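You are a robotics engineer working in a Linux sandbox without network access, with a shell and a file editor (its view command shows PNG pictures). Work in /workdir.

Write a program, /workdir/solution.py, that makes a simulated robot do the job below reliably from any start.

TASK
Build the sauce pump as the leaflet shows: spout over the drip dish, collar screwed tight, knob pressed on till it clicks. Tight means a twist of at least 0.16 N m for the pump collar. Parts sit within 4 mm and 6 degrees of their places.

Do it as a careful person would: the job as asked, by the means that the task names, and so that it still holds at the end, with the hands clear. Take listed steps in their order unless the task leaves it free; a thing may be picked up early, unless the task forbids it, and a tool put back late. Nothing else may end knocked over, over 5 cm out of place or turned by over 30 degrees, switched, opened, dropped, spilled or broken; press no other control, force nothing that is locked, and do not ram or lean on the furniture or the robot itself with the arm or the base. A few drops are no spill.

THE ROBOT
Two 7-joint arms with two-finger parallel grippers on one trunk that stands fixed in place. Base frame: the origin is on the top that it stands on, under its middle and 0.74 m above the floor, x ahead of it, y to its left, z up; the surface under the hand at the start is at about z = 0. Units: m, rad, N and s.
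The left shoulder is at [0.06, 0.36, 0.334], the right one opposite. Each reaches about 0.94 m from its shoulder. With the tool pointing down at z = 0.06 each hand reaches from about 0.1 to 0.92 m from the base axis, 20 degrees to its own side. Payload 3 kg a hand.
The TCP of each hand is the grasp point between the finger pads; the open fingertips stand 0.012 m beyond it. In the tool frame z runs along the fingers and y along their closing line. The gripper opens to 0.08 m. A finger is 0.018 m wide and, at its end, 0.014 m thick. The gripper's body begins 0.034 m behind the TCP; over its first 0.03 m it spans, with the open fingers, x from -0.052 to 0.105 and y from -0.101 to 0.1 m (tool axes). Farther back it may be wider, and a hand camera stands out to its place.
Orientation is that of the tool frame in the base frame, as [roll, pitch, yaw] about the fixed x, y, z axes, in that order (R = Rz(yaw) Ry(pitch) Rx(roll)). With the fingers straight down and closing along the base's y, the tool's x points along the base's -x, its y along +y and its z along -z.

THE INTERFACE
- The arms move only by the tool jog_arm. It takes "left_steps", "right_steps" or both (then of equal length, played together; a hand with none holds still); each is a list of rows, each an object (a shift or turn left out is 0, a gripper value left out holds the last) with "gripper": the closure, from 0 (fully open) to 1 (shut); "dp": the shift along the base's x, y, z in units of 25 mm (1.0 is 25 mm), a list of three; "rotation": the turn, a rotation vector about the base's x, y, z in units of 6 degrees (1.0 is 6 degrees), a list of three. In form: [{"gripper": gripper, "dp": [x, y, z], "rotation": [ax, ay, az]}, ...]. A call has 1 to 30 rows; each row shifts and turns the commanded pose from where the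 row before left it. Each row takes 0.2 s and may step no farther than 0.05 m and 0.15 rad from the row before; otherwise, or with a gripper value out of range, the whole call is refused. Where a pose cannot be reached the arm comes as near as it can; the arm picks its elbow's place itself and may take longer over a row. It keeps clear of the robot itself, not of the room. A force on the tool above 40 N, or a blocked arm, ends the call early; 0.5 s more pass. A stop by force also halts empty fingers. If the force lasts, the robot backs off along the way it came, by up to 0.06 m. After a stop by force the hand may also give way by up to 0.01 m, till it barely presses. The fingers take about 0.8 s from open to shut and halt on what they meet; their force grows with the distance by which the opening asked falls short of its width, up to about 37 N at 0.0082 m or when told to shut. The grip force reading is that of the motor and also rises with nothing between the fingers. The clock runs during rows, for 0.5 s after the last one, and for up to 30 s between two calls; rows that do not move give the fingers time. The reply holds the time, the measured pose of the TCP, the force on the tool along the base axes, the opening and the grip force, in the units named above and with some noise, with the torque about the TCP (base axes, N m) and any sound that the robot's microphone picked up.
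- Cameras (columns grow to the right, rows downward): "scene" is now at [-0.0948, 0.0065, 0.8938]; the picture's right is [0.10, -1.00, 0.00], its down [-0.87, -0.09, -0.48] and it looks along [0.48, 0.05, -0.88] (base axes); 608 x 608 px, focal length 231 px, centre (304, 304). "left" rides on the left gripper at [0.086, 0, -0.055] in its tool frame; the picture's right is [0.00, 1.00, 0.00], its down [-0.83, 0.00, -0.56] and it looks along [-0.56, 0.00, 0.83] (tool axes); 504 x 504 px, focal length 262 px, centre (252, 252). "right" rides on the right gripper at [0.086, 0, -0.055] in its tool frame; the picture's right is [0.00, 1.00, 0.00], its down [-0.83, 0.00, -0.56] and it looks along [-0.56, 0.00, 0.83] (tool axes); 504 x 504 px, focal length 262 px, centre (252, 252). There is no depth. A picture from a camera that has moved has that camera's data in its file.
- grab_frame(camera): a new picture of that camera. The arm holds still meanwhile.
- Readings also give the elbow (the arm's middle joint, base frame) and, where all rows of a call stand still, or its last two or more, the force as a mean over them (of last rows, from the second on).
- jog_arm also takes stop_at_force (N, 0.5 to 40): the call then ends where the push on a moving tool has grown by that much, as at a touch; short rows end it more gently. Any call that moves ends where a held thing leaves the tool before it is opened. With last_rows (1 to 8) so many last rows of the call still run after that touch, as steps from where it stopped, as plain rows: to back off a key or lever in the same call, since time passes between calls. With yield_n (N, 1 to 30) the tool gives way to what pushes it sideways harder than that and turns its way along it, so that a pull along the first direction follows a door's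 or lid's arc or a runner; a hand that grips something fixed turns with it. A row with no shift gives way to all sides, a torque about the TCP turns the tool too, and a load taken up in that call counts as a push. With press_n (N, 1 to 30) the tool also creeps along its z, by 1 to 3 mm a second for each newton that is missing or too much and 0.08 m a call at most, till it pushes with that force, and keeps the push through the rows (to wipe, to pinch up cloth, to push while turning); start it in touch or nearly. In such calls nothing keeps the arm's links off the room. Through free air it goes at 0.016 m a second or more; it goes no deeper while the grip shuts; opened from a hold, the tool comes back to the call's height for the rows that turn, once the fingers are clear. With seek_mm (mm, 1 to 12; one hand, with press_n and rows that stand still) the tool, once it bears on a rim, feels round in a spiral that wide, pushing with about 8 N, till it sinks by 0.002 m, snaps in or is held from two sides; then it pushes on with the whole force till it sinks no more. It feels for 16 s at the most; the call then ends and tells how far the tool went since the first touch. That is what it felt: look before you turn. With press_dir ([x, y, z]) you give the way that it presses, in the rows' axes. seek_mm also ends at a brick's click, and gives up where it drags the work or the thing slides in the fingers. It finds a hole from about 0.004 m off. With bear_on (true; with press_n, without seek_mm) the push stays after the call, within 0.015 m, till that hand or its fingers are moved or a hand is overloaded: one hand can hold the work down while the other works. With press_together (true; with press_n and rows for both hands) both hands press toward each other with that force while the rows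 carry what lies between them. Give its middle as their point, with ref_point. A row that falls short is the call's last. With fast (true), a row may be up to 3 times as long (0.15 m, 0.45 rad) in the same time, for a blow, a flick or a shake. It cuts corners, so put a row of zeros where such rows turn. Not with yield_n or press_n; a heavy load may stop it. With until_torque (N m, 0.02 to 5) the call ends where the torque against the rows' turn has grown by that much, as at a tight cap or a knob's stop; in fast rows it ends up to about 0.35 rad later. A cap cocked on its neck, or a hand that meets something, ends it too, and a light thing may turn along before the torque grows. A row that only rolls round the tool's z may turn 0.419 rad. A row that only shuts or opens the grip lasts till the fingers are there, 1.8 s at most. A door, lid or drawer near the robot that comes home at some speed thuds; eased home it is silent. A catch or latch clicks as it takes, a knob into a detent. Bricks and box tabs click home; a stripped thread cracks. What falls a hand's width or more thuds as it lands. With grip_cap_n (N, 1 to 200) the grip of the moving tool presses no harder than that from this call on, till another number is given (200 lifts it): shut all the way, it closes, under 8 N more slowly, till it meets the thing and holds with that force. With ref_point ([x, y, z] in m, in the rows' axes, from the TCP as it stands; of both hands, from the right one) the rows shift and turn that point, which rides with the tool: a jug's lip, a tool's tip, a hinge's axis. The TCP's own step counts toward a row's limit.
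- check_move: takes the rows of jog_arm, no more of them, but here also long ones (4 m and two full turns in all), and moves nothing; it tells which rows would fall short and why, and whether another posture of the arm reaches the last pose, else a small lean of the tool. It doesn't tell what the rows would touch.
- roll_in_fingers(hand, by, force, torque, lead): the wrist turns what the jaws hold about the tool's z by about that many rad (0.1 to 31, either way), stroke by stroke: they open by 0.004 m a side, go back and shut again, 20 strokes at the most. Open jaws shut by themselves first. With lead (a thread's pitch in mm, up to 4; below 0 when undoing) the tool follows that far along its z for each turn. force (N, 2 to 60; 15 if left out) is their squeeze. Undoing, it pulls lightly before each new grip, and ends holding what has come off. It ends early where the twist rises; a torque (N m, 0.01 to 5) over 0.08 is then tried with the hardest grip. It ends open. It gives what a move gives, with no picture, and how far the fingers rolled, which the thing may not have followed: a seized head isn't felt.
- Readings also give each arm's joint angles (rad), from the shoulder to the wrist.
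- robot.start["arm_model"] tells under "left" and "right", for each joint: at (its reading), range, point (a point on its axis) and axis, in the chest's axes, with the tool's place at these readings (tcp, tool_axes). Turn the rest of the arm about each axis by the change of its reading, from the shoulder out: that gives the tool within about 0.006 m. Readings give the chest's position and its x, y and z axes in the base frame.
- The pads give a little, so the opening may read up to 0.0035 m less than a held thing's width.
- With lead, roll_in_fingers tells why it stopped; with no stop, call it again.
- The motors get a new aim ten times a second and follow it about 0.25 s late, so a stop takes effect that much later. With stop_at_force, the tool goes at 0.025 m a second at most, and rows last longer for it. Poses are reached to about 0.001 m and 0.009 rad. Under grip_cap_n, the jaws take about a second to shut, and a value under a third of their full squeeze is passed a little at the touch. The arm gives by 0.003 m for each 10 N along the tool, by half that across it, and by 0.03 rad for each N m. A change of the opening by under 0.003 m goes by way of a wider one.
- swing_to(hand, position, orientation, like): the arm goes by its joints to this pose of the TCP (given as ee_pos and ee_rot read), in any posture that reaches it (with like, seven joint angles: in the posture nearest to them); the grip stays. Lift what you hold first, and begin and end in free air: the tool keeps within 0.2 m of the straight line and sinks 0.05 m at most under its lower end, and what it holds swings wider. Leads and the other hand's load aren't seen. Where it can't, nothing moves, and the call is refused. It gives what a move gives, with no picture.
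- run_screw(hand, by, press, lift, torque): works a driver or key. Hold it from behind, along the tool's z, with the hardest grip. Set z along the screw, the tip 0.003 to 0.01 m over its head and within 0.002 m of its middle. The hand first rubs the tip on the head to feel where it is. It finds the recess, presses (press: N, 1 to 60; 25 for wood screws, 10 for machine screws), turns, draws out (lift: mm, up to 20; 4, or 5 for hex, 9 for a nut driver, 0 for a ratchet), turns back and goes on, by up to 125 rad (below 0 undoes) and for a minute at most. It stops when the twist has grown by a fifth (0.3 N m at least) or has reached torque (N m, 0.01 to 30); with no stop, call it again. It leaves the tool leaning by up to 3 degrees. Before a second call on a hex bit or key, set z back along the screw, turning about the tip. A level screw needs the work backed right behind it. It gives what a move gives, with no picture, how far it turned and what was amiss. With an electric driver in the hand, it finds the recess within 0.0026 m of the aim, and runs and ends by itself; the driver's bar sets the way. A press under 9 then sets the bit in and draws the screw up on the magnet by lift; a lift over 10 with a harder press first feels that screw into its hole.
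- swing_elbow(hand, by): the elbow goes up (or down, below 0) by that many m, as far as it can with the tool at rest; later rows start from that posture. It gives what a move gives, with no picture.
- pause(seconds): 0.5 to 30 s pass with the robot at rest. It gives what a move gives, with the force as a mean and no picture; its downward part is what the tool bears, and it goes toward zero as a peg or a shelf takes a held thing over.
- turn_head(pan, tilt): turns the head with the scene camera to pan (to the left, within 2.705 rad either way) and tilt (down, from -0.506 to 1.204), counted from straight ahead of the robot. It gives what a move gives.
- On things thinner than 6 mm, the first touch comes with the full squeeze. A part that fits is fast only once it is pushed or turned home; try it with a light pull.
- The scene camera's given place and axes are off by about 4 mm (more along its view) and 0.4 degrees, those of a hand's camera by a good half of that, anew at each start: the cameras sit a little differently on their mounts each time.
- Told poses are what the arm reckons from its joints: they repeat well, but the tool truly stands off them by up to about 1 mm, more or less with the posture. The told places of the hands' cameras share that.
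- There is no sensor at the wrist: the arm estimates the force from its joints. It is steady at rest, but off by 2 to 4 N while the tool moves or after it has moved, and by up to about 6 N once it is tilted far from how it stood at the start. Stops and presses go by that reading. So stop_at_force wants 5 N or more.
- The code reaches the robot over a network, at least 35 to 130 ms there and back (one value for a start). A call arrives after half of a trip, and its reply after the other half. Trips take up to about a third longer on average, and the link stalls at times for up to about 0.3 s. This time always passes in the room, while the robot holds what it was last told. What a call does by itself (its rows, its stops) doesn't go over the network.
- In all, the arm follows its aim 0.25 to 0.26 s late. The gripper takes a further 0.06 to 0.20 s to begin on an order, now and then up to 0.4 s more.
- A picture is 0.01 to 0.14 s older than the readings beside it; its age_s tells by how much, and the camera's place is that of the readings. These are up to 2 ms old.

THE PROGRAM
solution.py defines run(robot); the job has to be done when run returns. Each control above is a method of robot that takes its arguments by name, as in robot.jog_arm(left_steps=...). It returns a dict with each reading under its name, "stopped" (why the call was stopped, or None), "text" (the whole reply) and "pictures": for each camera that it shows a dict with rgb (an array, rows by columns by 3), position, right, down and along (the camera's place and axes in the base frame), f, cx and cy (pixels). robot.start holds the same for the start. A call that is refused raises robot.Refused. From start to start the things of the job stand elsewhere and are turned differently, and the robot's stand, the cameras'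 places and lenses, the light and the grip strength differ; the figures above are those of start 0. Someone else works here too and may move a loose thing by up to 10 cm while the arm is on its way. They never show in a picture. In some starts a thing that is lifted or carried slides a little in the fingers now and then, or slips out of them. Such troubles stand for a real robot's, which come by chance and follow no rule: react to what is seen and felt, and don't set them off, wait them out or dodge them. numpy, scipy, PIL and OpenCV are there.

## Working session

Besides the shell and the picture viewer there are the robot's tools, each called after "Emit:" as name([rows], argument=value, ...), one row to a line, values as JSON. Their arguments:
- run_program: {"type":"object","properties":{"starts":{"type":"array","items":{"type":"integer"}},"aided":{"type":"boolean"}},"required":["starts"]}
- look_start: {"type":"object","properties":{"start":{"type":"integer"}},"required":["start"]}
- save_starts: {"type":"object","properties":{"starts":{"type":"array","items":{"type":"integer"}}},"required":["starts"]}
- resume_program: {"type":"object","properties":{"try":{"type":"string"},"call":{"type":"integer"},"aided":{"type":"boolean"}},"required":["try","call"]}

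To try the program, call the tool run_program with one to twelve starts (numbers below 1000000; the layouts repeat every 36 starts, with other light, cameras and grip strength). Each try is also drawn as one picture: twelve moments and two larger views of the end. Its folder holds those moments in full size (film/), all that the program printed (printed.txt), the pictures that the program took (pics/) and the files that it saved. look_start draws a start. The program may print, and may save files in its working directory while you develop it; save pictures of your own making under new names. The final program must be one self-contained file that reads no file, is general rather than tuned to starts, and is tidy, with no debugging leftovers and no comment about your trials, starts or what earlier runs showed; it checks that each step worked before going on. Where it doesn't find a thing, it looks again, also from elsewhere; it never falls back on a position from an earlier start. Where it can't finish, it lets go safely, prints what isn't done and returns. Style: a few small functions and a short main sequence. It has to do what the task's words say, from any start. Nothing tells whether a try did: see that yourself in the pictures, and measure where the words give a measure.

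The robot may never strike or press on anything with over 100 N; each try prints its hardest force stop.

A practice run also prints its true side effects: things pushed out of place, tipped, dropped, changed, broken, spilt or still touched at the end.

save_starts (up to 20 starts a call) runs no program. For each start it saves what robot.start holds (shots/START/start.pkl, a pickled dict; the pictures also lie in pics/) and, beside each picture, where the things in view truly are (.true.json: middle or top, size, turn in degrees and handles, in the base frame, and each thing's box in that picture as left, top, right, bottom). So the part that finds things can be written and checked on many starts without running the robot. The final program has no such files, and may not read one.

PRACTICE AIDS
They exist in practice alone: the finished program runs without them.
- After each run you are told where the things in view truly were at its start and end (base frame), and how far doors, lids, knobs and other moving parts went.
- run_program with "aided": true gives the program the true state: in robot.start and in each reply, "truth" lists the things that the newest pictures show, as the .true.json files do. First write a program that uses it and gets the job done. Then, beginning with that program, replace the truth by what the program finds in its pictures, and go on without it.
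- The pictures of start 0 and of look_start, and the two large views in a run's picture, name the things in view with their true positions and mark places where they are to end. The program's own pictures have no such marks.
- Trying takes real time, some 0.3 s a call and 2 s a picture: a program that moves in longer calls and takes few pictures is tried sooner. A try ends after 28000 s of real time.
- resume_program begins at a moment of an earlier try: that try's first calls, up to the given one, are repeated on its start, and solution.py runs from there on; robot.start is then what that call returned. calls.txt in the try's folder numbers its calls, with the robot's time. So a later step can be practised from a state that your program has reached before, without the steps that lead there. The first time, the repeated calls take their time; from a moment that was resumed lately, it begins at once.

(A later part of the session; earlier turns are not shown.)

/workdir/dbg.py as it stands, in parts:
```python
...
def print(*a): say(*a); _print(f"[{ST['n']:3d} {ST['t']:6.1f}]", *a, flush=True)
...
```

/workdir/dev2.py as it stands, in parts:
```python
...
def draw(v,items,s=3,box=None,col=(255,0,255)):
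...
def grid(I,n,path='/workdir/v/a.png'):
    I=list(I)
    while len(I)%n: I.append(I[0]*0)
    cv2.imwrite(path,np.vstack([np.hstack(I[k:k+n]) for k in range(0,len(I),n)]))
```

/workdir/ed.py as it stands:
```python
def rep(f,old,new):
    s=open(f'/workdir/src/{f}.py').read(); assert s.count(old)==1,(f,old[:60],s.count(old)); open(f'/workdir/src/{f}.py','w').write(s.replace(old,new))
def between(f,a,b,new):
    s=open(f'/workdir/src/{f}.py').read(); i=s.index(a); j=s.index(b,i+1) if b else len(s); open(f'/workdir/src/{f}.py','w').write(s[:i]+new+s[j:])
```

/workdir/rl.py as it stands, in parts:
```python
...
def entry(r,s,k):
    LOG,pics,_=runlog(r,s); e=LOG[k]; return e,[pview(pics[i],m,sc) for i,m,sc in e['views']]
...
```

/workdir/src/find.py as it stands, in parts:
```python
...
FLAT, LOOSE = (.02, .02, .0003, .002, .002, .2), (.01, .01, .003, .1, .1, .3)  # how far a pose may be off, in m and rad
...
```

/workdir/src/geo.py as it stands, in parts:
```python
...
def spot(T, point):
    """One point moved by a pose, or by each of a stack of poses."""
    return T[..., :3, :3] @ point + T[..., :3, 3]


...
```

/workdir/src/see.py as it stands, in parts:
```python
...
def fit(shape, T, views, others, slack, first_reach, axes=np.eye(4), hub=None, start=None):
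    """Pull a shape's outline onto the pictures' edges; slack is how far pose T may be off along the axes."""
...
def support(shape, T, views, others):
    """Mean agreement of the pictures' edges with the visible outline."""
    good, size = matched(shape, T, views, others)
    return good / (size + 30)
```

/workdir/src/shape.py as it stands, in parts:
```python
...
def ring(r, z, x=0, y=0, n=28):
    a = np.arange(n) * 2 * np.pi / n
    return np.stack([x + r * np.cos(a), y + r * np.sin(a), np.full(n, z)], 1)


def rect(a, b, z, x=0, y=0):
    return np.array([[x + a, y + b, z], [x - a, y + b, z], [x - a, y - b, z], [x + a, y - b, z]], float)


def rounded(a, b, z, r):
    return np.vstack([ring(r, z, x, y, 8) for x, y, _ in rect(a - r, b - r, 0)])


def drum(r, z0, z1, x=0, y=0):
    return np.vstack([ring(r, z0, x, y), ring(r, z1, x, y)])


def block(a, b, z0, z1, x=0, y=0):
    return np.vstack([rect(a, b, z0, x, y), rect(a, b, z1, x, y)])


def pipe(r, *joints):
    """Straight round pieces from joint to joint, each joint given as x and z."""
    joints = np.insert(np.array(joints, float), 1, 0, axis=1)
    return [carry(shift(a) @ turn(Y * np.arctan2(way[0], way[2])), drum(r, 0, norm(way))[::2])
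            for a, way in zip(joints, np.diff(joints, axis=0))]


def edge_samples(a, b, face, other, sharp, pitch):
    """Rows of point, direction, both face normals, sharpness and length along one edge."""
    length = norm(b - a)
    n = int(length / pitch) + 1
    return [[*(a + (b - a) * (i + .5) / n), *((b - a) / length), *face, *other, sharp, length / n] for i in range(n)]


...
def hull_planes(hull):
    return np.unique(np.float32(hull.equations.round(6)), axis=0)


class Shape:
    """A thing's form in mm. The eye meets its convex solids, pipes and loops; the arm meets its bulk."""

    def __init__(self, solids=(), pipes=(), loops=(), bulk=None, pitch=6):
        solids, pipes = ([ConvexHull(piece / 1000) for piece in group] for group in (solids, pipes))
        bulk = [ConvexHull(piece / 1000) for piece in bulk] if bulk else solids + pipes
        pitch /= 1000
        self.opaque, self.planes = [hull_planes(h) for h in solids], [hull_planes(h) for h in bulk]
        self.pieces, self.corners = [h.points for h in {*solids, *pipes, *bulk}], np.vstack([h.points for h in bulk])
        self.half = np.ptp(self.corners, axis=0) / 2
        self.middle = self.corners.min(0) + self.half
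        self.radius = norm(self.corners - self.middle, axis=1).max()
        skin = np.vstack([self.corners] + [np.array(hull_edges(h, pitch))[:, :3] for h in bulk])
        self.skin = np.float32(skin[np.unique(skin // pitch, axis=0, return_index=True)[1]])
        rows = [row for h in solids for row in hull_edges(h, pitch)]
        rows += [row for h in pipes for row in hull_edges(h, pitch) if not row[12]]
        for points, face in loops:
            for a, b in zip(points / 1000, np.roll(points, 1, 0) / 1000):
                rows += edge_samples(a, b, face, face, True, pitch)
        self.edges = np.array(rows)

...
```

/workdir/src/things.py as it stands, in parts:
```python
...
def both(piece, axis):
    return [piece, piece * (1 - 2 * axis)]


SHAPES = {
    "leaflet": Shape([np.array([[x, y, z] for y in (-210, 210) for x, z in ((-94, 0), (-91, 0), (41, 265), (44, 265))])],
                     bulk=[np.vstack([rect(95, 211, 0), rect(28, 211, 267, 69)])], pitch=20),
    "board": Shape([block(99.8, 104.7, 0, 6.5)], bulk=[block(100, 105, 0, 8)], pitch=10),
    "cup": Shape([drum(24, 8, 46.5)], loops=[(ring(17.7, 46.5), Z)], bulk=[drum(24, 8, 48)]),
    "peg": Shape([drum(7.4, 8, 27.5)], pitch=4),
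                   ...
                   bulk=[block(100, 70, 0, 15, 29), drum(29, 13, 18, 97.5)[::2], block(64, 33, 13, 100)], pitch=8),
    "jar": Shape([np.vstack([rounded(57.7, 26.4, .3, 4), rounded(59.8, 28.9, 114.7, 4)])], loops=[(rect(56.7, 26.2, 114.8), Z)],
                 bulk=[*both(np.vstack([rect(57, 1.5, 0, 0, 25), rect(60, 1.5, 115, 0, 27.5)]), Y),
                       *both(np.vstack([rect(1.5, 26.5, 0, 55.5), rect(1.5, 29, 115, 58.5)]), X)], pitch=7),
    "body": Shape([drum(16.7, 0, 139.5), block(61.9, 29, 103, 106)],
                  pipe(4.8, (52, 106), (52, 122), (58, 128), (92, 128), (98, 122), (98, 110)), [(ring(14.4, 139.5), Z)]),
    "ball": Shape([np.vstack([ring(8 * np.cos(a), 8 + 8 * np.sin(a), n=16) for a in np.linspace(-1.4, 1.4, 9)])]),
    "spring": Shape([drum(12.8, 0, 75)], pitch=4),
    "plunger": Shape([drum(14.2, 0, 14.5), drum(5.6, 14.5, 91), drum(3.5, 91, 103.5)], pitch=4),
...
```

```bash
cd /workdir && W=170 ./lg 034 119 23 330 | grep -vE "swing_to|search (knob|collar|plunger|spring|ball|cup|peg|body)|s_built" | awk 'NR<60 || /Mishap|search|choose|confirm/' | head -100
```

```text
[23 34.8] search leaflet 1 [0.596 0.200 0.] 
[23 34.8] search board 5 [0.332 -0.069 0.] 
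[23 34.8] search second board 2 [0.339 0.388 0.] 
[23 34.8] search press 5 [0.432 -0.390 0.] | err [0.9 -0.6 0.] tilt 0.0/0 yaw -0/-90.0
[23 34.8] search stand 2 [0.356 0.140 0.] | err [1. 0.1 0.] tilt 0.0/0 yaw 178/-92.0
[23 34.8] search jar 5 [0.309 0.464 0.008] | err [-1.2 -0.1 -0.2] tilt 0.3/0 yaw 17/107.0
[23 34.8] choose jar 0.003 0.4s ('left', 'axis', array([-0.48, -0.14, -0.87]), 'open', 76, 'final', 1.45)
[24 66.2] L jog 1  0.050 -> [432. 359.4 644.5] w76.0 F [-0.6 -0.6 -2.6] 
[26 68.2] #0 sight jar moved [0.3 0.2 0.] [0.1 -0.2 0.1] sup 0.89 rat 0.87 | err [-0.9 0.1 -0.2] tilt 0.5/0 yaw 17/107.0
[27 69.8] L jog 1 [-6.2 -2.2 -13.] {saf 15} -> [337.2 471.8 162.4] w76.0 F [-0.3 1.2 0.1] 
[28 72.7] L jog 3 [-26.2 -7.6 -47.9] {saf 10} -> [311.5 464.8 114.4] w76.0 F [0.3 0.8 -0.6] 
[29 74.4] L jog 1  1.0 -> [311.3 464.6 114.4] w57.8 F [0.2 1.3 -1.1] 
[30 74.4] #1 s_load jar moved [-0.1 -0.2 0.1] [-0.3 0.2 0.1] sup 0.88 | err [-0.6 0.9 -0.6] tilt 0.2/0 yaw 17/107.0
[31 78.4] L jog 3 [0. 0. 60.] {saf 25} -> [310.9 464.9 174.3] w0.0 F [0.4 1.2 -0.6] STOP3 held 
[31 78.4] Mishap: the left hand was STOP3 held.
[32 78.4] #2 s_load jar moved [9.3 4.2 -8.2] [3.6 1. 7.4] sup 0.24 | err [18.2 -46.3 53.4] tilt 3.9/8 yaw 24/115.0
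[34 83.2] #4 confirm jar moved [11.8 4.5 -12.] [0. 2.1 -0.8] sup 0.59 | err [65.7 -369.5 -3.4] tilt 2.1/8 yaw 178/115.0
[34 83.2] choose jar 0.003 0.3s ('right', 'axis', array([-0.04, 0. , -1.]), 'open', 76, 'final', 0.93)
[36 89.6] R jog 1  0.050 -> [433.1 -358.8 643.7] w76.0 F [-0.9 -1.7 -1.3] 
[38 93.2] #5 sight jar moved [0.5 -3.7 -4.9] [-0.5 -1.8 1.3] sup 0.67 rat 0.28 | err [66.2 -373.2 -8.3] tilt 0.6/8 yaw 179/115.0
[39 95.0] R jog 2 [-3.6 -3. -19.9] {saf 15} -> [367.6 143. 166.] w76.0 F [0.3 -1.8 -0.6] 
[40 97.9] R jog 3 [-0.3 -0.7 -55.3] {saf 10} -> [367.2 141.9 111.] w76.0 F [-0.2 -1. -0.8] 
[41 99.7] R jog 1  1.0 -> [367. 140.2 110.] w66.3 F [-2.8 -9.4 1.9] 
[41 99.7] Mishap: the fingers missed the jar.
[42 102.0] R jog 1  0.033 -> [366.9 140.1 110.] w77.2 F [-0.3 -1.7 -1.] 
[43 105.5] R jog 4 [0. 0.8 70.] {saf 20} -> [367. 142.8 180.6] w77.2 F [-0.7 -1.2 -0.4] 
[45 110.7] L jog 1  0.0 -> [430.9 360.4 644.5] w80.0 F [-0.1 -0.8 -1.4] 
[59 128.6] R jog 1  0.0 -> [432.6 -359.6 643.8] w80.0 F [-0.4 -0.4 -0.7] 
[70 140.8] search jar 4 [0.299 0.508 0.006] | err [-0.8 1.3 -0.4] tilt 7.7/8 yaw 24/115.0
[70 140.8] choose jar 0.003 0.3s ('left', 'axis', array([-0.24, -0.23, -0.94]), 'open', 76, 'final', 1.4)
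[71 164.7] L jog 1  0.050 -> [431.7 359.4 644.] w76.0 F [1. -0.1 -1.2] 
[73 169.2] #6 sight jar moved [-0.4 0.4 0.4] [0.3 1.1 0.9] sup 0.77 rat 0.59 | err [-1.3 1.6 -0.] tilt 7.5/8 yaw 25/115.0
[74 170.8] L jog 1 [-1.5 -3.6 -14.2] {saf 15} -> [315.1 535.9 163.9] w76.0 F [-0.7 1. -3.1] 
[75 173.7] L jog 3 [-13.6 -12.8 -51.5] {saf 10} -> [301.8 523.2 112.] w76.0 F [-1.2 1. -0.2] 
[76 175.5] L jog 1  1.0 -> [301.8 523.2 112.] w57.5 F [-1.3 1. -0.1] 
[77 175.5] #7 s_load jar moved [-0.5 -0.4 -0.] [-0.3 -0.1 0.1] sup 0.73 | err [-1. 1.4 0.] tilt 7.6/8 yaw 25/115.0
[78 178.8] L jog 3 [0. 0. 60.] {saf 25} -> [301.6 523. 166.6] w0.0 F [-0.5 0.4 -1.1] STOP3 held 
[78 178.8] Mishap: the left hand was STOP3 held.
[79 178.8] #8 s_load jar moved [-34.9 -11.8 14.6] [-15.1 29.4 -8.2] sup 0.13 | err [20.8 -87.8 101.9] tilt 38.4/86 yaw 15/111.0
[82 187.1] #10 confirm jar moved [10.8 -14.2 -11.7] [0.3 0.1 -0.2] sup 0.64 | err [123.5 -465.1 30.1] tilt 0.3/86 yaw 179/111.0
[84 192.7] L jog 1  0.0 -> [432.1 360.2 643.9] w79.8 F [-0.4 0.7 -2.5] 
[107 226.4] search jar 11 [0.263 0.539 0.026] | err [-0.5 1.3 -0.] tilt 85.5/86 yaw -159/111.0
[107 226.4] choose jar 0.003 0.1s ('left', 'axis', array([0.29, -0.77, -0.57]), 'open', 21, 'final', 4.36)
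[108 257.9] L jog 1  0.737 -> [432.7 359.5 643.5] w20.8 F [0.5 0.1 -0.8] 
[110 260.8] #11 sight jar moved [0.1 -0.3 -0.2] [-0.6 -0.5 0.1] sup 0.89 rat 0.85 | err [-0.4 0.9 -0.2] tilt 86.2/86 yaw -159/111.0
[111 262.5] L jog 1 [4.4 -12.3 -10.1] {saf 15} -> [156.3 661.5 65.9] w20.8 F [-1.2 -0.2 -0.3] 
[112 265.3] L jog 3 [15.6 -42.8 -30.9] {saf 10} -> [171.1 618.3 35.4] w20.8 F [-0.4 -0.9 -1.4] 
[113 266.4] L jog 1  1.0 -> [171.3 618.4 35.3] w3.0 F [0.1 -1. -1.4] 
[114 266.4] #12 s_load jar moved [-0.6 -0.9 0.] [-0.1 -0.2 -0.2] sup 0.73 | err [-0.7 0.8 -0.5] tilt 86.5/86 yaw -159/105.0
[115 270.5] L jog 4 [0. 0. 60.] {saf 25} -> [170.8 619. 94.9] w3.0 F [-0.9 -0.5 -3.5] 
[116 270.5] #13 s_load jar moved [-0. -0.3 -0.2] [-0.2 0.2 -0.2] sup 0.73 | err [-1.1 0.3 -1.1] tilt 86.8/86 yaw -160/102.0
[119 275.7] #14 s_load jar moved [0.3 -0.1 -0.1] [0.1 0.1 -0.2] sup 0.63 | err [-0.4 -0.9 0.8] tilt 0.4/1 yaw -1/-91.0
[120 278.2] L jog 2 [0.7 37.6 0.2] {saf 15} -> [411.4 138.7 233.5] w3.0 F [-0.4 -1.4 -2.4] 
[121 281.8] L jog 15 [0.1 0.9 -21.5] {saf 6} -> [411.2 140.7 212.] w3.0 F [-0.5 -0.8 -2.] 
[122 281.8] #16 s_load jar moved [0.1 -5.7 -2.3] [6.4 -0.3 -0.2] sup 0.72 | err [0.4 -6.5 -1.6] tilt 6.0/1 yaw -2/-91.0
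[123 283.3] L jog 2 [0.5 10.8 -0.9] {saf 15} -> [411.7 152. 211.] w3.0 F [-1.6 -0.9 -0.7] 
[124 287.0] L jog 30 [0.1 -0.3 -88.] {saf 6} -> [411.8 150.9 172.8] w2.7 F [0.5 -2.4 -2.6] STOP15 force 
[125 287.0] #18 s_load jar moved [-0. 0.3 -0.3] [-0.3 -0.7 -0.9] sup 0.60 | err [-0.6 -6.4 -1.7] tilt 0.9/8 yaw -3/-91.0
[126 288.2] L jog 1 [0.1 1.3 2.5] {saf 15} -> [411.7 150.7 175.] w3.0 F [0.2 -6.2 -2.9] 
[164 330.4] Mishap: the jar doesn't go in.
[196 383.1] search jar 0 
[219 443.1] search jar 0 
[239 498.8] search jar 0 
[239 498.8] Mishap: the jar can't be found.
[241 532.3] #48 confirm jar moved [11.1 -13.9 -13.] [-1.4 -0.3 0.5] sup 0.57 | err [152. -539.7 -2.2] tilt 1.5/4 yaw -179/111.0
[267 566.7] search jar 0 
[290 618.3] search jar 0 
[313 678.9] search jar 0 
[313 678.9] Mishap: the jar can't be found.
[315 712.4] #50 confirm jar moved [11.3 -14.4 -12.1] [0.2 -0.3 -0.3] sup 0.67 | err [152.2 -540.3 -1.3] tilt 0.4/4 yaw -180/111.0
```

```bash
cd /workdir && W=170 ./lg 034 127 23 420 | grep -vE "swing_to|search (knob|collar|plunger|spring|ball|cup|peg)|s_built" | awk '/Mishap|search|choose|confirm|sight|saf 10|jog 1  1.0/' | head -80
```

```text
[23 34.7] search leaflet 3 [0.587 0.260 0.] 
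[23 34.7] search board 5 [0.331 -0.072 0.] 
[23 34.7] search second board 3 [0.330 0.389 0.] 
[23 34.7] search press 2 [0.430 -0.392 0.] | err [-1.1 -2.7 0.] tilt 0.0/0 yaw 1/-90.0
[23 34.7] search stand 3 [0.345 0.159 0.] | err [-0.6 -2.2 0.] tilt 0.0/0 yaw 169/-100.0
[23 34.7] search jar 5 [0.367 0.474 0.008] | err [-1.1 -0.1 0.1] tilt 0.6/0 yaw 81/171.0
[23 34.7] search body 5 [0.300 0.508 0.024] | err [-1.4 -1.1 1.4] tilt 82.5/82 yaw 169/-101.0
[23 34.7] choose jar 0.003 0.4s ('left', 'axis', array([-0.03, -0.25, -0.97]), 'open', 76, 'final', 0.67)
[26 68.3] #0 sight jar moved [0. -0.9 -0.3] [-0.2 0.3 0.] sup 0.89 rat 0.80 | err [-1. -1. -0.2] tilt 0.2/0 yaw 81/171.0
[28 72.6] L jog 3 [-1.3 -14.2 -53.2] {saf 10} -> [367.3 473.7 114.9] w76.0 F [0.5 -0.4 -0.5] 
[29 74.3] L jog 1  1.0 -> [367.1 473.6 114.5] w57.6 F [2.2 1.1 -0.8] 
[31 78.4] Mishap: the left hand was STOP4 held.
[35 84.6] #4 confirm jar moved [13. -9.8 -16.2] [-2.1 -5.5 -0.6] sup 0.56 | err [-12.4 -321.8 -9.5] tilt 5.9/0 yaw 169/171.0
[35 84.6] choose jar 0.003 0.2s ('left', 'axis', array([0.14, 0.22, -0.97]), 'open', 21, 'final', 3.26)
[39 91.8] #5 sight jar moved [-4.7 10.8 1.7] [-0.3 1.5 0.8] sup 0.73 rat 0.25 | err [-17.1 -311. -7.8] tilt 4.6/0 yaw 170/171.0
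[39 91.8] choose jar 0.003 0.2s ('right', 'axis', array([0.07, -0.04, -1.]), 'open', 21, 'final', 3.08)
[44 100.3] #6 sight jar moved [-1.5 -9.7 -0.9] [3.1 -0.6 -1.4] sup 0.70 rat 0.25 | err [-18.7 -320.7 -8.8] tilt 4.7/0 yaw 168/171.0
[44 100.3] choose jar 0.003 0.2s ('right', 'axis', array([0.08, 0.01, -1.]), 'open', 76, 'final', 2.0)
[47 105.1] #7 sight jar moved [5.2 4.6 -1.1] [-3.3 1.7 1.] sup 0.65 rat 0.04 | err [-13.4 -316.1 -9.8] tilt 3.9/0 yaw 169/171.0
[47 105.1] choose jar 0.003 0.1s ('right', 'axis', array([0.05, -0.05, -1.]), 'open', 21, 'final', 4.03)
[50 109.5] #8 sight jar moved [-5.2 -6.8 1.] [2.1 -1.3 -1.] sup 0.70 rat 0.24 | err [-18.6 -322.9 -8.8] tilt 4.2/0 yaw 168/171.0
[50 109.5] Mishap: the jar doesn't keep its place.
[76 146.2] search jar 5 [0.37 0.473 0.008] | err [-1.8 -0.9 -0.] tilt 0.4/0 yaw 82/171.0
[76 146.2] search body 4 [0.301 0.508 0.024] | err [-1.5 -1.5 1.8] tilt 82.3/82 yaw 169/-102.0
[76 146.2] choose jar 0.003 0.3s ('left', 'axis', array([-0. , 0.01, -1.]), 'open', 76, 'final', 0.61)
[79 172.6] #9 sight jar moved [0.1 -0.1 -0.2] [-0.5 -0.2 -0.4] sup 0.88 rat 0.81 | err [-1.7 -0.9 -0.3] tilt 0.2/0 yaw 81/171.0
[81 176.9] L jog 3 [0.4 -0.2 -55.] {saf 10} -> [370.5 472.4 114.8] w76.5 F [-0.7 0.5 1.6] 
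[82 178.6] L jog 1  1.0 -> [370.4 472.4 114.9] w57.6 F [-0.5 0.4 2.] 
[87 185.4] Mishap: the left arm was stopped: stopped (left hand): the held thing left the tool; the commanded pose is now the measured one.
[90 188.9] #14 confirm jar moved [12.4 10.1 -12.6] [-0.1 0.5 -0.2] sup 0.65 | err [-104.4 -214.2 -2.8] tilt 0.5/89 yaw 169/-179.0
[114 221.1] search jar 2 [0.451 0.382 0.006] | err [-1.4 -0.4 -0.2] tilt 10.0/89 yaw 92/-179.0
[114 221.1] search body 5 [0.301 0.509 0.024] | err [-0.8 -1.5 1.2] tilt 82.7/82 yaw 168/-101.0
[114 221.1] choose jar 0.003 0.3s ('left', 'axis', array([0.09, -0.03, -1.]), 'open', 21, 'final', 2.83)
[117 253.4] #15 sight jar moved [0. -1.2 0.1] [-0.9 -0. -1.3] sup 0.51 rat 0.49 | err [-1.3 -1.6 -0.1] tilt 10.1/89 yaw 90/-179.0
[119 257.5] L jog 3 [5. -2.1 -54.9] {saf 10} -> [467. 444.7 134.4] w20.7 F [-1.7 2.5 1.] STOP3 force 
[119 257.5] Mishap: the hand is blocked on its way to the jar.
[146 293.7] search jar 2 [0.452 0.381 0.005] | err [-1.4 -0.8 -0.6] tilt 9.8/89 yaw 92/-179.0
[146 293.7] search body 2 [0.300 0.509 0.024] | err [-1. -1.6 1.5] tilt 82.5/82 yaw 169/-101.0
[146 293.7] choose jar 0.003 0.3s ('left', 'axis', array([-0.17, -0.03, -0.99]), 'open', 21, 'final', 3.17)
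[149 322.4] #16 sight jar moved [0.1 1.9 -2.1] [-1. 0.6 -0.7] sup 0.52 rat 0.50 | err [-1.3 1.1 -2.7] tilt 10.5/89 yaw 91/-179.0
[151 326.4] L jog 3 [-9.2 -2.6 -54.1] {saf 10} -> [475.5 330.2 135.6] w20.7 F [-0.3 0.6 3.] STOP3 force 
[151 326.4] Mishap: the hand is blocked on its way to the jar.
[175 359.3] search jar 3 [0.451 0.387 0.005] | err [-1.9 -1.8 -0.9] tilt 9.5/89 yaw 91/-179.0
[175 359.3] search body 4 [0.300 0.509 0.024] | err [-1.3 -1.6 1.9] tilt 82.3/82 yaw 169/-101.0
[175 359.3] choose jar 0.003 0.3s ('right', 'axis', array([0.35, -0.01, -0.94]), 'open', 21, 'final', 4.35)
[180 392.5] #17 sight jar moved [0.5 3. -3.] [-0.9 0.3 0.4] sup 0.49 rat 0.46 | err [-1.4 1.2 -3.9] tilt 10.0/89 yaw 92/-179.0
[182 396.4] R jog 3 [19. -0.7 -50.8] {saf 10} -> [460.1 336.7 140.8] w20.9 F [-1. 0.3 2.7] STOP2 force 
[182 396.4] Mishap: the hand is blocked on its way to the jar.
[210 438.9] search jar 3 [0.459 0.391 0.001] | err [-1.4 -1. 0.1] tilt 1.5/89 yaw 91/-179.0
[210 438.9] search body 2 [0.300 0.509 0.024] | err [-1.3 -1.6 1.9] tilt 82.2/82 yaw 169/-101.0
[210 438.9] choose jar 0.003 0.2s ('left', 'axis', array([-0.26, -0.03, -0.96]), 'open', 21, 'final', 3.82)
[213 466.0] #18 sight jar moved [0.2 -1.8 -2.2] [0.7 0.5 -1.3] sup 0.55 rat 0.52 | err [-1.2 -2.8 -2.1] tilt 1.1/89 yaw 90/-179.0
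[215 470.6] L jog 3 [-14.9 -0.7 -52.8] {saf 10} -> [467.8 450.8 131.3] w20.7 F [0. 0.5 0.7] STOP3 force 
[215 470.6] Mishap: the hand is blocked on its way to the jar.
[242 513.5] search jar 1 [0.461 0.388 0.001] | err [-0.6 -0.3 -0.1] tilt 1.5/89 yaw 91/-179.0
[242 513.5] search body 2 [0.3 0.509 0.024] | err [-1.3 -1.4 2.2] tilt 82.1/82 yaw 169/-101.0
[242 513.5] choose jar 0.003 0.3s ('left', 'axis', array([0.03, -0.27, -0.96]), 'open', 76, 'final', 2.07)
[245 540.9] #19 sight jar moved [0.1 1.9 -2.9] [-0. 0.3 -0.4] sup 0.43 rat 0.41 | err [-0.5 1.6 -3.] tilt 1.3/89 yaw 91/-179.0
[247 545.4] L jog 3 [1.2 -15. -52.5] {saf 10} -> [460.4 393.1 109.8] w75.5 F [0. 1.2 0.7] 
[248 547.1] L jog 1  1.0 -> [460.3 393. 109.5] w55.9 F [-0.2 0.2 -0.3] 
[264 578.0] #27 confirm jar moved [-3.8 1.1 1.6] [0.6 2.5 -0.5] sup 0.56 | err [-3.2 0.7 0.5] tilt 2.6/89 yaw 169/79.0
[264 578.0] choose body 0.003 0.6s ('left', 'axis', array([-0.12, -0.6 , -0.79]), 'open', 51, 'PASS', 1.18)
[267 584.6] #28 sight body moved [0.3 -1.2 -2.] [-3.3 -3.2 0.4] sup 0.78 rat 0.67 | err [-1. -2.6 0.2] tilt 79.5/82 yaw 169/-101.0
[269 589.0] L jog 3 [-3.7 -35.9 -41.5] {saf 10} -> [284.3 426.9 43.8] w51.0 F [1. 0.8 -1.2] 
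[270 590.5] L jog 1  1.0 -> [284.1 427.3 44.2] w33.7 F [2.8 1.5 0.2] 
[278 599.0] choose body 0.003 0.2s ('right', 'axis', array([-0. , -0.01, -1.]), 'open', 53, 'final', 0.53)
[281 603.0] #32 sight body moved [0.5 0.8 -2.9] [0.5 -0.6 -0.6] sup 0.71 rat 0.44 | err [0.5 1. -1.2] tilt 0.4/0 yaw 165/-105.0
[283 608.3] R jog 3 [0.4 -0.9 -55.6] {saf 10} -> [399. 0.3 409.1] w52.9 F [0.9 1. 1.] 
[284 609.7] R jog 1  1.0 -> [399.2 0.2 409.2] w33.0 F [1.3 0.4 1.1] 
[389 708.8] Mishap: the body doesn't go in.
[395 720.4] #101 confirm body moved [4.7 2.6 -11.7] [7.4 5.9 -0.7] sup 0.47 | err [4.6 4.8 -117.] tilt 9.5/2 yaw 168/-102.0
[395 720.4] choose body 0.003 0.3s ('right', 'axis', array([-0.1 , 0.13, -0.99]), 'open', 53, 'final', 0.85)
[398 724.1] #102 sight body moved [-3.2 -1.6 -0.6] [1.1 2.1 1.2] sup 0.31 rat 0.05 | err [-77.7 -245.8 52.4] tilt 11.6/84 yaw 169/-92.0
[398 724.1] Mishap: the body isn't where it was.
[400 726.6] #104 confirm body moved [-4.1 -2.8 -1.] [0.2 2.7 -1.6] sup 0.44 | err [-83.5 -247.4 63.7] tilt 2.7/84 yaw 167/-92.0
```

View /workdir/runs/034_start127/film.png

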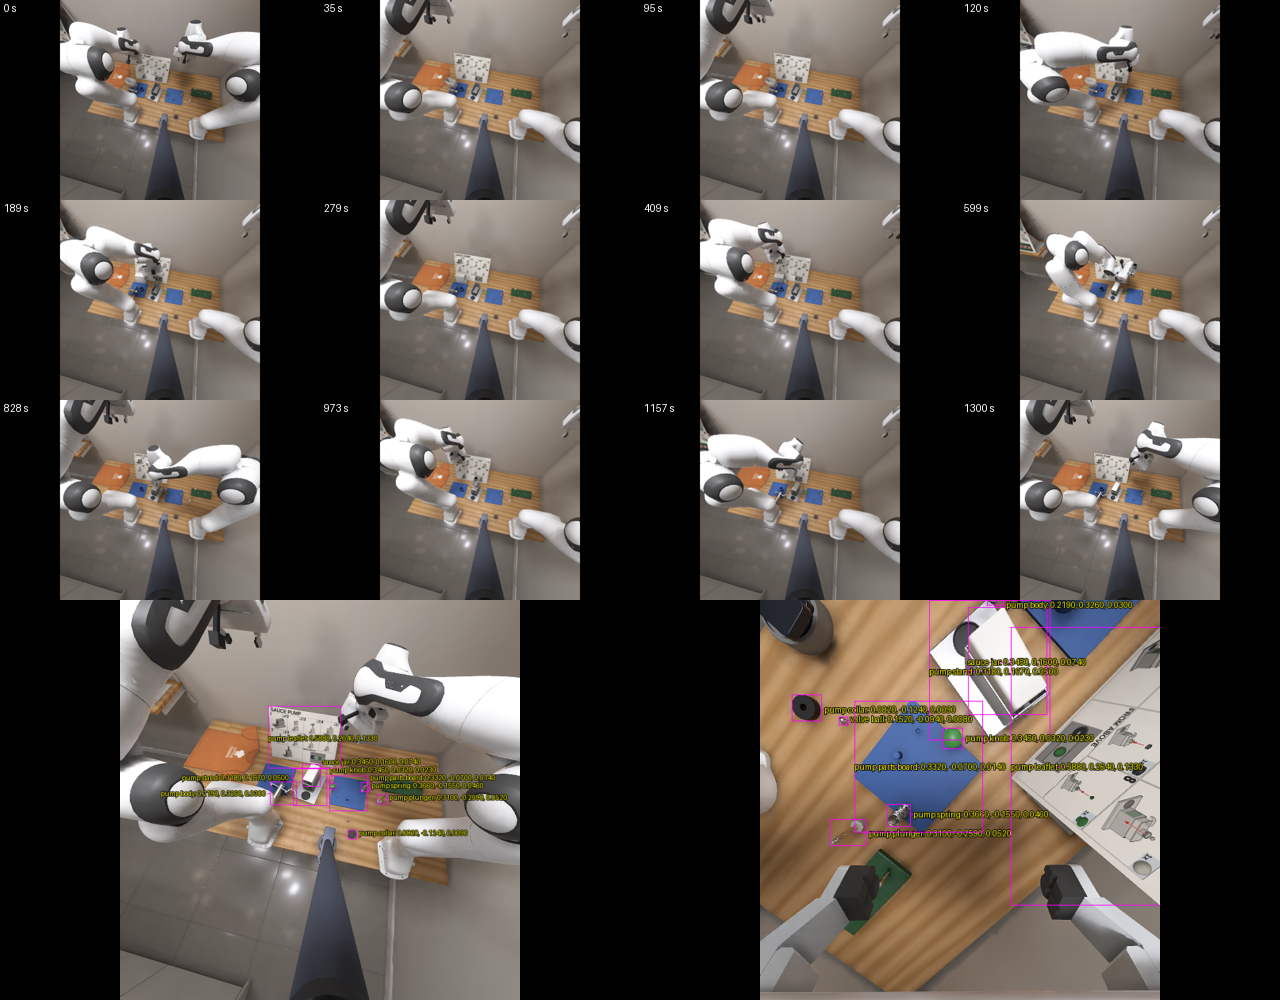

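```bash
cd /workdir && W=200 ./lg 034 125 200 345 "choose|sight knob|saf 10|Mishap|search knob" | head -40; grep -n "saf\|stop_at_force': 10" runs/034_start125/full.txt | sed -n '6,8p' | cut -c1-330; W=200 ./lg 034 108 44 62 "choose|sight body|saf 10|Mishap"; W=200 ./lg 034 123 98 135 "choose|sight spring|Mishap|search spring"; W=200 ./lg 034 127 380 725 "search body|Mishap|sight body"
```

```text
[204 488.9] choose knob 0.003 0.8s ('left', 'axis', array([-0.4 , -0.3 , -0.87]), 'open', 56, 'final', 0.94)
[207 497.6] #65 sight knob moved [1.6 -0.6 0.4] [-0.3 -0.3 0.] sup 0.74 rat 0.68 | err [1.1 0.3 -0.1] tilt 0.5/0 yaw 7/33.0
[209 500.6] L jog 3 [-22.6 -17.3 -48.1] {saf 10} -> [69.7 -207.4 54.2] w56.0 F [-0.5 1.4 1.8] 
[209 500.6] Mishap: the hand is blocked on its way to the knob.
[211 505.1] choose knob 0.003 0.9s ('left', 'axis', array([-0.37, -0.33, -0.87]), 'open', 56, 'final', 1.48)
[214 509.3] #66 sight knob moved [0. -0.2 0.6] [-0.2 0.2 -0.] sup 0.74 rat 0.67 | err [1.1 0.1 0.5] tilt 0.6/0 yaw 7/33.0
[216 513.1] L jog 3 [-19.9 -18.6 -48.2] {saf 10} -> [62.7 -213. 38.9] w56.0 F [-0.6 0.8 1.5] 
[216 513.1] Mishap: the hand is blocked on its way to the knob.
[244 552.8] search knob 19 [0.052 -0.218 0.000] | err [-0.6 1.1 -0.4] tilt 0.5/0 yaw -5/33.0
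[244 552.8] choose knob 0.003 0.8s ('left', 'axis', array([-0.25, -0.44, -0.86]), 'open', 56, 'final', 2.71)
[251 564.0] #67 sight knob moved [1. -1.6 0.1] [0.1 -0.1 -0.] sup 0.89 rat 0.86 | err [0.4 -0.5 -0.3] tilt 0.4/0 yaw -5/33.0
[253 567.1] L jog 3 [-14.2 -24. -47.4] {saf 10} -> [63.6 -203. 53.9] w56.0 F [-0.4 1.5 1.3] 
[253 567.1] Mishap: the hand is blocked on its way to the knob.
[285 615.1] search knob 16 [0.052 -0.219 0.000] | err [-0.1 0.8 -0.2] tilt 1.8/0 yaw -1/33.0
[285 615.1] choose knob 0.003 0.8s ('left', 'axis', array([-0.43, -0.3 , -0.85]), 'open', 56, 'final', 2.59)
[288 621.1] #68 sight knob moved [1.1 -0.4 0.5] [1. -0.4 0.] sup 0.74 rat 0.67 | err [1. 0.4 0.4] tilt 0.7/0 yaw -1/33.0
[290 623.5] L jog 3 [-23.2 -14.8 -47.5] {saf 10} -> [75.5 -205.6 63.3] w56.0 F [-1.5 0. 1.9] 
[290 623.5] Mishap: the hand is blocked on its way to the knob.
[316 661.6] search knob 16 [0.052 -0.219 0.000] | err [-0.6 0.9 -0.4] tilt 0.5/0 yaw 2/33.0
[316 661.6] choose knob 0.003 0.9s ('left', 'axis', array([-0.38, -0.32, -0.87]), 'open', 56, 'final', 1.86)
[320 669.0] #69 sight knob moved [1.6 -0.4 0.4] [-0.4 0.2 -0.] sup 0.77 rat 0.70 | err [1. 0.5 -0.] tilt 0.4/0 yaw 2/33.0
[322 672.3] L jog 3 [-21.4 -17. -47.3] {saf 10} -> [64.6 -210.6 44.7] w56.0 F [-0.8 0. 1.1] 
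[322 672.3] Mishap: the hand is blocked on its way to the knob.
162:[141  278.3]     L jog_arm 3 [-13.2   1.5 -53.4]  {'stop_at_force': 10} -> [166.2 -14.6  84. ] w29.9 F [-1.4 -0.2  1.2]  
192:[166  324.7]     L jog_arm 3 [ -3.4 -14.4 -52.9]  {'stop_at_force': 10} -> [ 381.  -314.3   19.6] w63.5 F [-0.1  1.5  2. ]  
243:[209  500.6]     L jog_arm 3 [-22.6 -17.3 -48.1]  {'stop_at_force': 10} -> [  69.7 -207.4   54.2] w56.0 F [-0.5  1.4  1.8]  
[46 101.4] choose body 0.003 0.3s ('right', 'axis', array([-0.11, 0.15, -0.98]), 'open', 51, 'PASS', 1.12)
[50 110.0] #9 sight body moved [1.1 -0.2 0.8] [0.7 0.3 -0.2] sup 0.86 rat 0.66 | err [-0.1 0.7 0.3] tilt 78.5/79 yaw 35/125.0
[52 114.2] R jog 3 [-6.8 9.2 -53.8] {saf 10} -> [247.2 215.1 43.9] w51.1 F [1.1 2.4 1.9] STOP3 force 
[52 114.2] Mishap: the hand is blocked on its way to the body.
[54 118.5] choose body 0.003 0.3s ('right', 'axis', array([-0.12, 0.16, -0.98]), 'open', 51, 'PASS', 1.5)
[57 120.5] #10 sight body moved [-0.1 1.3 0.1] [0. -0. -0.2] sup 0.83 rat 0.63 | err [-0.2 -0. 0.4] tilt 78.5/79 yaw 35/125.0
[59 125.0] R jog 3 [-6.8 9. -53.5] {saf 10} -> [246.4 216.7 44.7] w51.1 F [0.3 0.4 2.6] STOP3 force 
[102 201.5] choose spring 0.003 2.1s ('right', 'axis', array([0.03, -0.36, -0.93]), 'open', 44, 'final', 0.68)
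[106 209.3] #28 sight spring moved [1.7 4.4 0.1] [2.4 0.5 -0.] sup 0.10 rat 0.06 | err [0.5 -0.3 0.8] tilt 3.9/0 yaw -3/-50.0
[106 209.3] Mishap: the spring isn't where it was.
[133 248.7] search spring 3 [0.359 0.132 0.000] | err [0. -2.1 -0.1] tilt 1.9/0 yaw 1/-50.0
[133 248.7] choose spring 0.003 1.9s ('right', 'axis', array([-0.19, -0. , -0.98]), 'open', 44, 'final', 0.93)
[389 708.8] Mishap: the body doesn't go in.
[398 724.1] #102 sight body moved [-3.2 -1.6 -0.6] [1.1 2.1 1.2] sup 0.31 rat 0.05 | err [-77.7 -245.8 52.4] tilt 11.6/84 yaw 169/-92.0
[398 724.1] Mishap: the body isn't where it was.
[428 766.8] search body 3 [0.368 0.473 0.025] | err [-0.9 -0.5 0.7] tilt 84.3/84 yaw -137/-92.0
[432 787.9] #105 sight body moved [0.8 -0.3 -0.4] [-0.1 -1.4 0.1] sup 0.81 rat 0.65 | err [-0.1 -0.8 0.3] tilt 83.3/84 yaw -137/-92.0
[445 807.4] #109 sight body moved [0.6 1.7 -2.1] [1.3 -0.1 -0.2] sup 0.76 rat 0.75 | err [0.1 1.4 -1.5] tilt 1.4/0 yaw 150/-120.0
[554 912.4] Mishap: the body doesn't go in.
[585 953.3] search body 0 
[609 1002.1] search body 0 
[635 1064.5] search body 0 
[635 1064.5] Mishap: the body can't be found.
[660 1129.1] search body 0 
[682 1175.5] search body 0 
[705 1239.8] search body 0 
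[705 1239.8] Mishap: the body can't be found.
```

```bash
cd /workdir && rm -f v/a.png && S=1.3 N=3 python3 rl.py 034:108:9r,9,11r 028:103:9r,11r,14r && W=200 ./lg 034 108 56 64
```

```text
[56 120.5] R swing_to -> [254.1 205.1 109.3] w51.1 F [-0.2 1. 1.7] 
[57 120.5] #10 sight body moved [-0.1 1.3 0.1] [0. -0. -0.2] sup 0.83 rat 0.63 | err [-0.2 -0. 0.4] tilt 78.5/79 yaw 35/125.0
[58 121.9] R jog 1 [-1.8 3. -15.8] {saf 15} -> [252.6 208. 93.3] w51.1 F [1.6 2.5 2.2] 
[59 125.0] R jog 3 [-6.8 9. -53.5] {saf 10} -> [246.4 216.7 44.7] w51.1 F [0.3 0.4 2.6] STOP3 force 
[60 126.2] R jog 1  1.0 -> [246.3 216.6 44.6] w33.7 F [0.4 0.1 2.4] 
[61 126.2] #11 s_load body moved [-0.3 0.3 0.4] [-0.6 -0.5 -0.3] sup 0.80 | err [0.5 -0.3 0.6] tilt 79.6/79 yaw 35/125.0
[62 129.5] R jog 3 [0. 0. 60.] {saf 25} -> [246.3 215.9 104.2] w33.7 F [2.1 2.5 -2.4] 
[63 129.5] #12 s_load body moved [-0.1 0.1 -0.1] [0.1 0.3 0.1] sup 0.74 | err [0.6 0.1 0.3] tilt 79.5/79 yaw 35/125.0
[64 131.0] R swing_to -> [259.1 193.7 175.7] w32.6 F [2.2 2.9 -0.7] 
```

View /workdir/v/a.png

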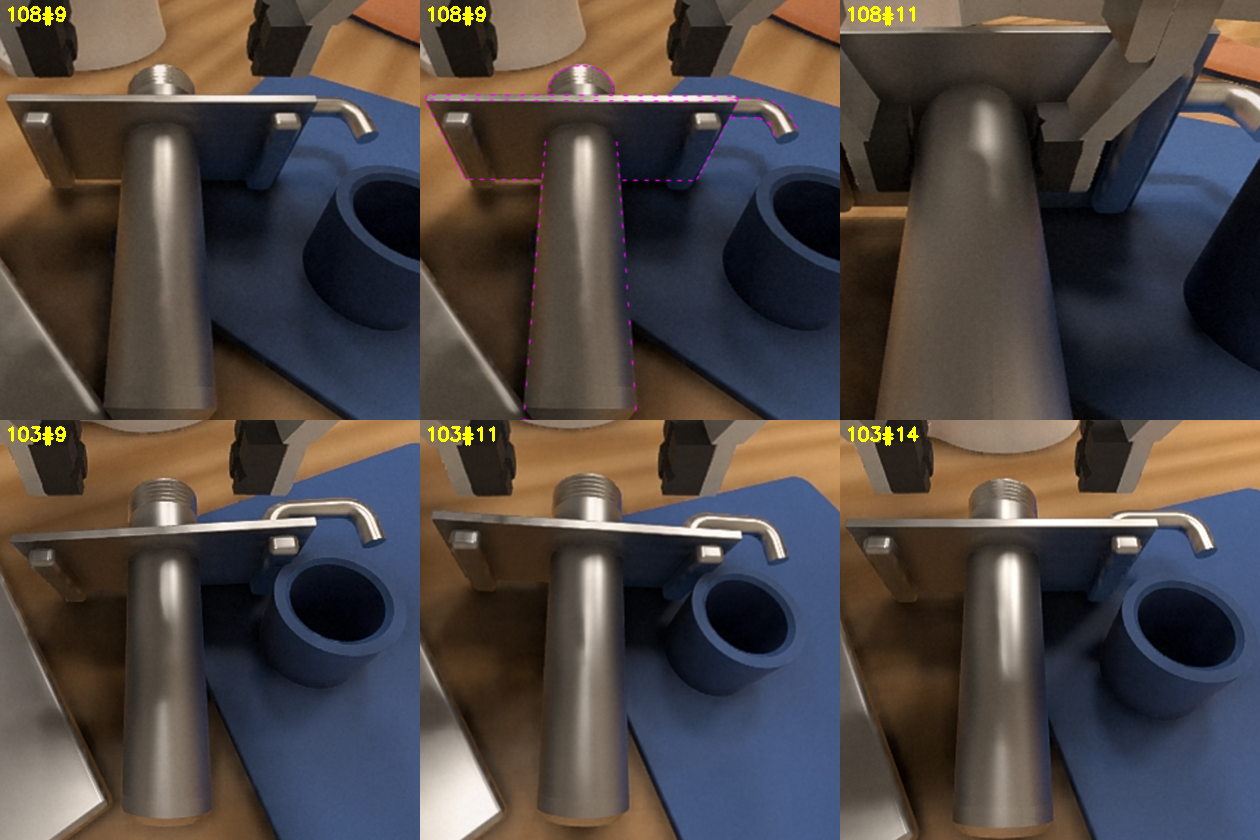

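```bash
cd /workdir && cat > p7.py <<'E'
exec(open('ed.py').read())
rep('shape','''    """A thing's form in mm. The eye meets its convex solids, pipes and loops; the arm meets its bulk."""

    def __init__(self, solids=(), pipes=(), loops=(), bulk=None, pitch=6):''','''    """A thing's form in mm. The eye meets its convex solids, pipes, loops and a hollow; the arm meets its bulk."""

    def __init__(self, solids=(), pipes=(), loops=(), hollow=(), bulk=None, pitch=6):''')
rep('shape','''        self.opaque, self.planes = [hull_planes(h) for h in solids], [hull_planes(h) for h in bulk]
''','''        self.planes = [hull_planes(h) for h in bulk]
        self.opaque = self.planes if hollow else [hull_planes(h) for h in solids]
''')
rep('shape','''        for points, face in loops:
''','''        for a, b in zip(*hollow):
            rows += edge_samples(a / 1000, b / 1000, Z, Z, True, pitch)
        for points, face in [*loops, *((points, Z) for points in hollow)]:
''')
between('things','    "jar": Shape(','    "ball": Shape(','''    "jar": Shape([np.vstack([rounded(57.7, 26.4, .3, 4), rounded(59.8, 28.9, 114.7, 4)])],
                 hollow=[rect(54.5, 23.5, 3), rect(56.7, 26.2, 114.8)],
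                 bulk=[*both(np.vstack([rect(55, 1.5, 0, 0, 25), rect(57, 1.4, 115, 0, 27.6)]), Y), block(55, 24, 0, 3),
                       *both(np.vstack([rect(1.5, 24, 0, 56), rect(1.5, 26.5, 115, 58.3)]), X)], pitch=7),
    "body": Shape([drum(16.7, 0, 139.5), block(61.9, 29, 103, 106), *both(block(4, 24, 95, 103, 50), X)],
                  pipe(4.8, (52, 106), (52, 122), (58, 128), (92, 128), (98, 122), (98, 110)), [(ring(14.4, 139.5), Z)]),
''')
E
python3 p7.py && rm -f v/a.png && cat > t27.py <<'E'
exec(open('rl.py').read().split("if __name__")[0])
I=[]
for r,s,k,S in [('034',108,9,2.2),('028',103,11,2.2),('034',108,11,1.2),('028',77,1,1.1),('028',77,0,1.6),('034',119,11,1.4)]:
    e,V=entry(r,s,k); sh=SHAPES[e['name']]; P=fit(sh,e['P'],V,[],LOOSE,3); v=V[-1]
    print(support(sh,P,V,[]))
    I.append(draw(v,[(sh,P)],S,(spot(P,np.array([0,0,.09])),520)).astype(np.uint8))
grid(I,3)
E
python3 t27.py
```

```text
0.7355126311166877
0.687350480502723
0.723500878850946
0.8291389406360297
0.9256472957360353
0.8174032840547423
```

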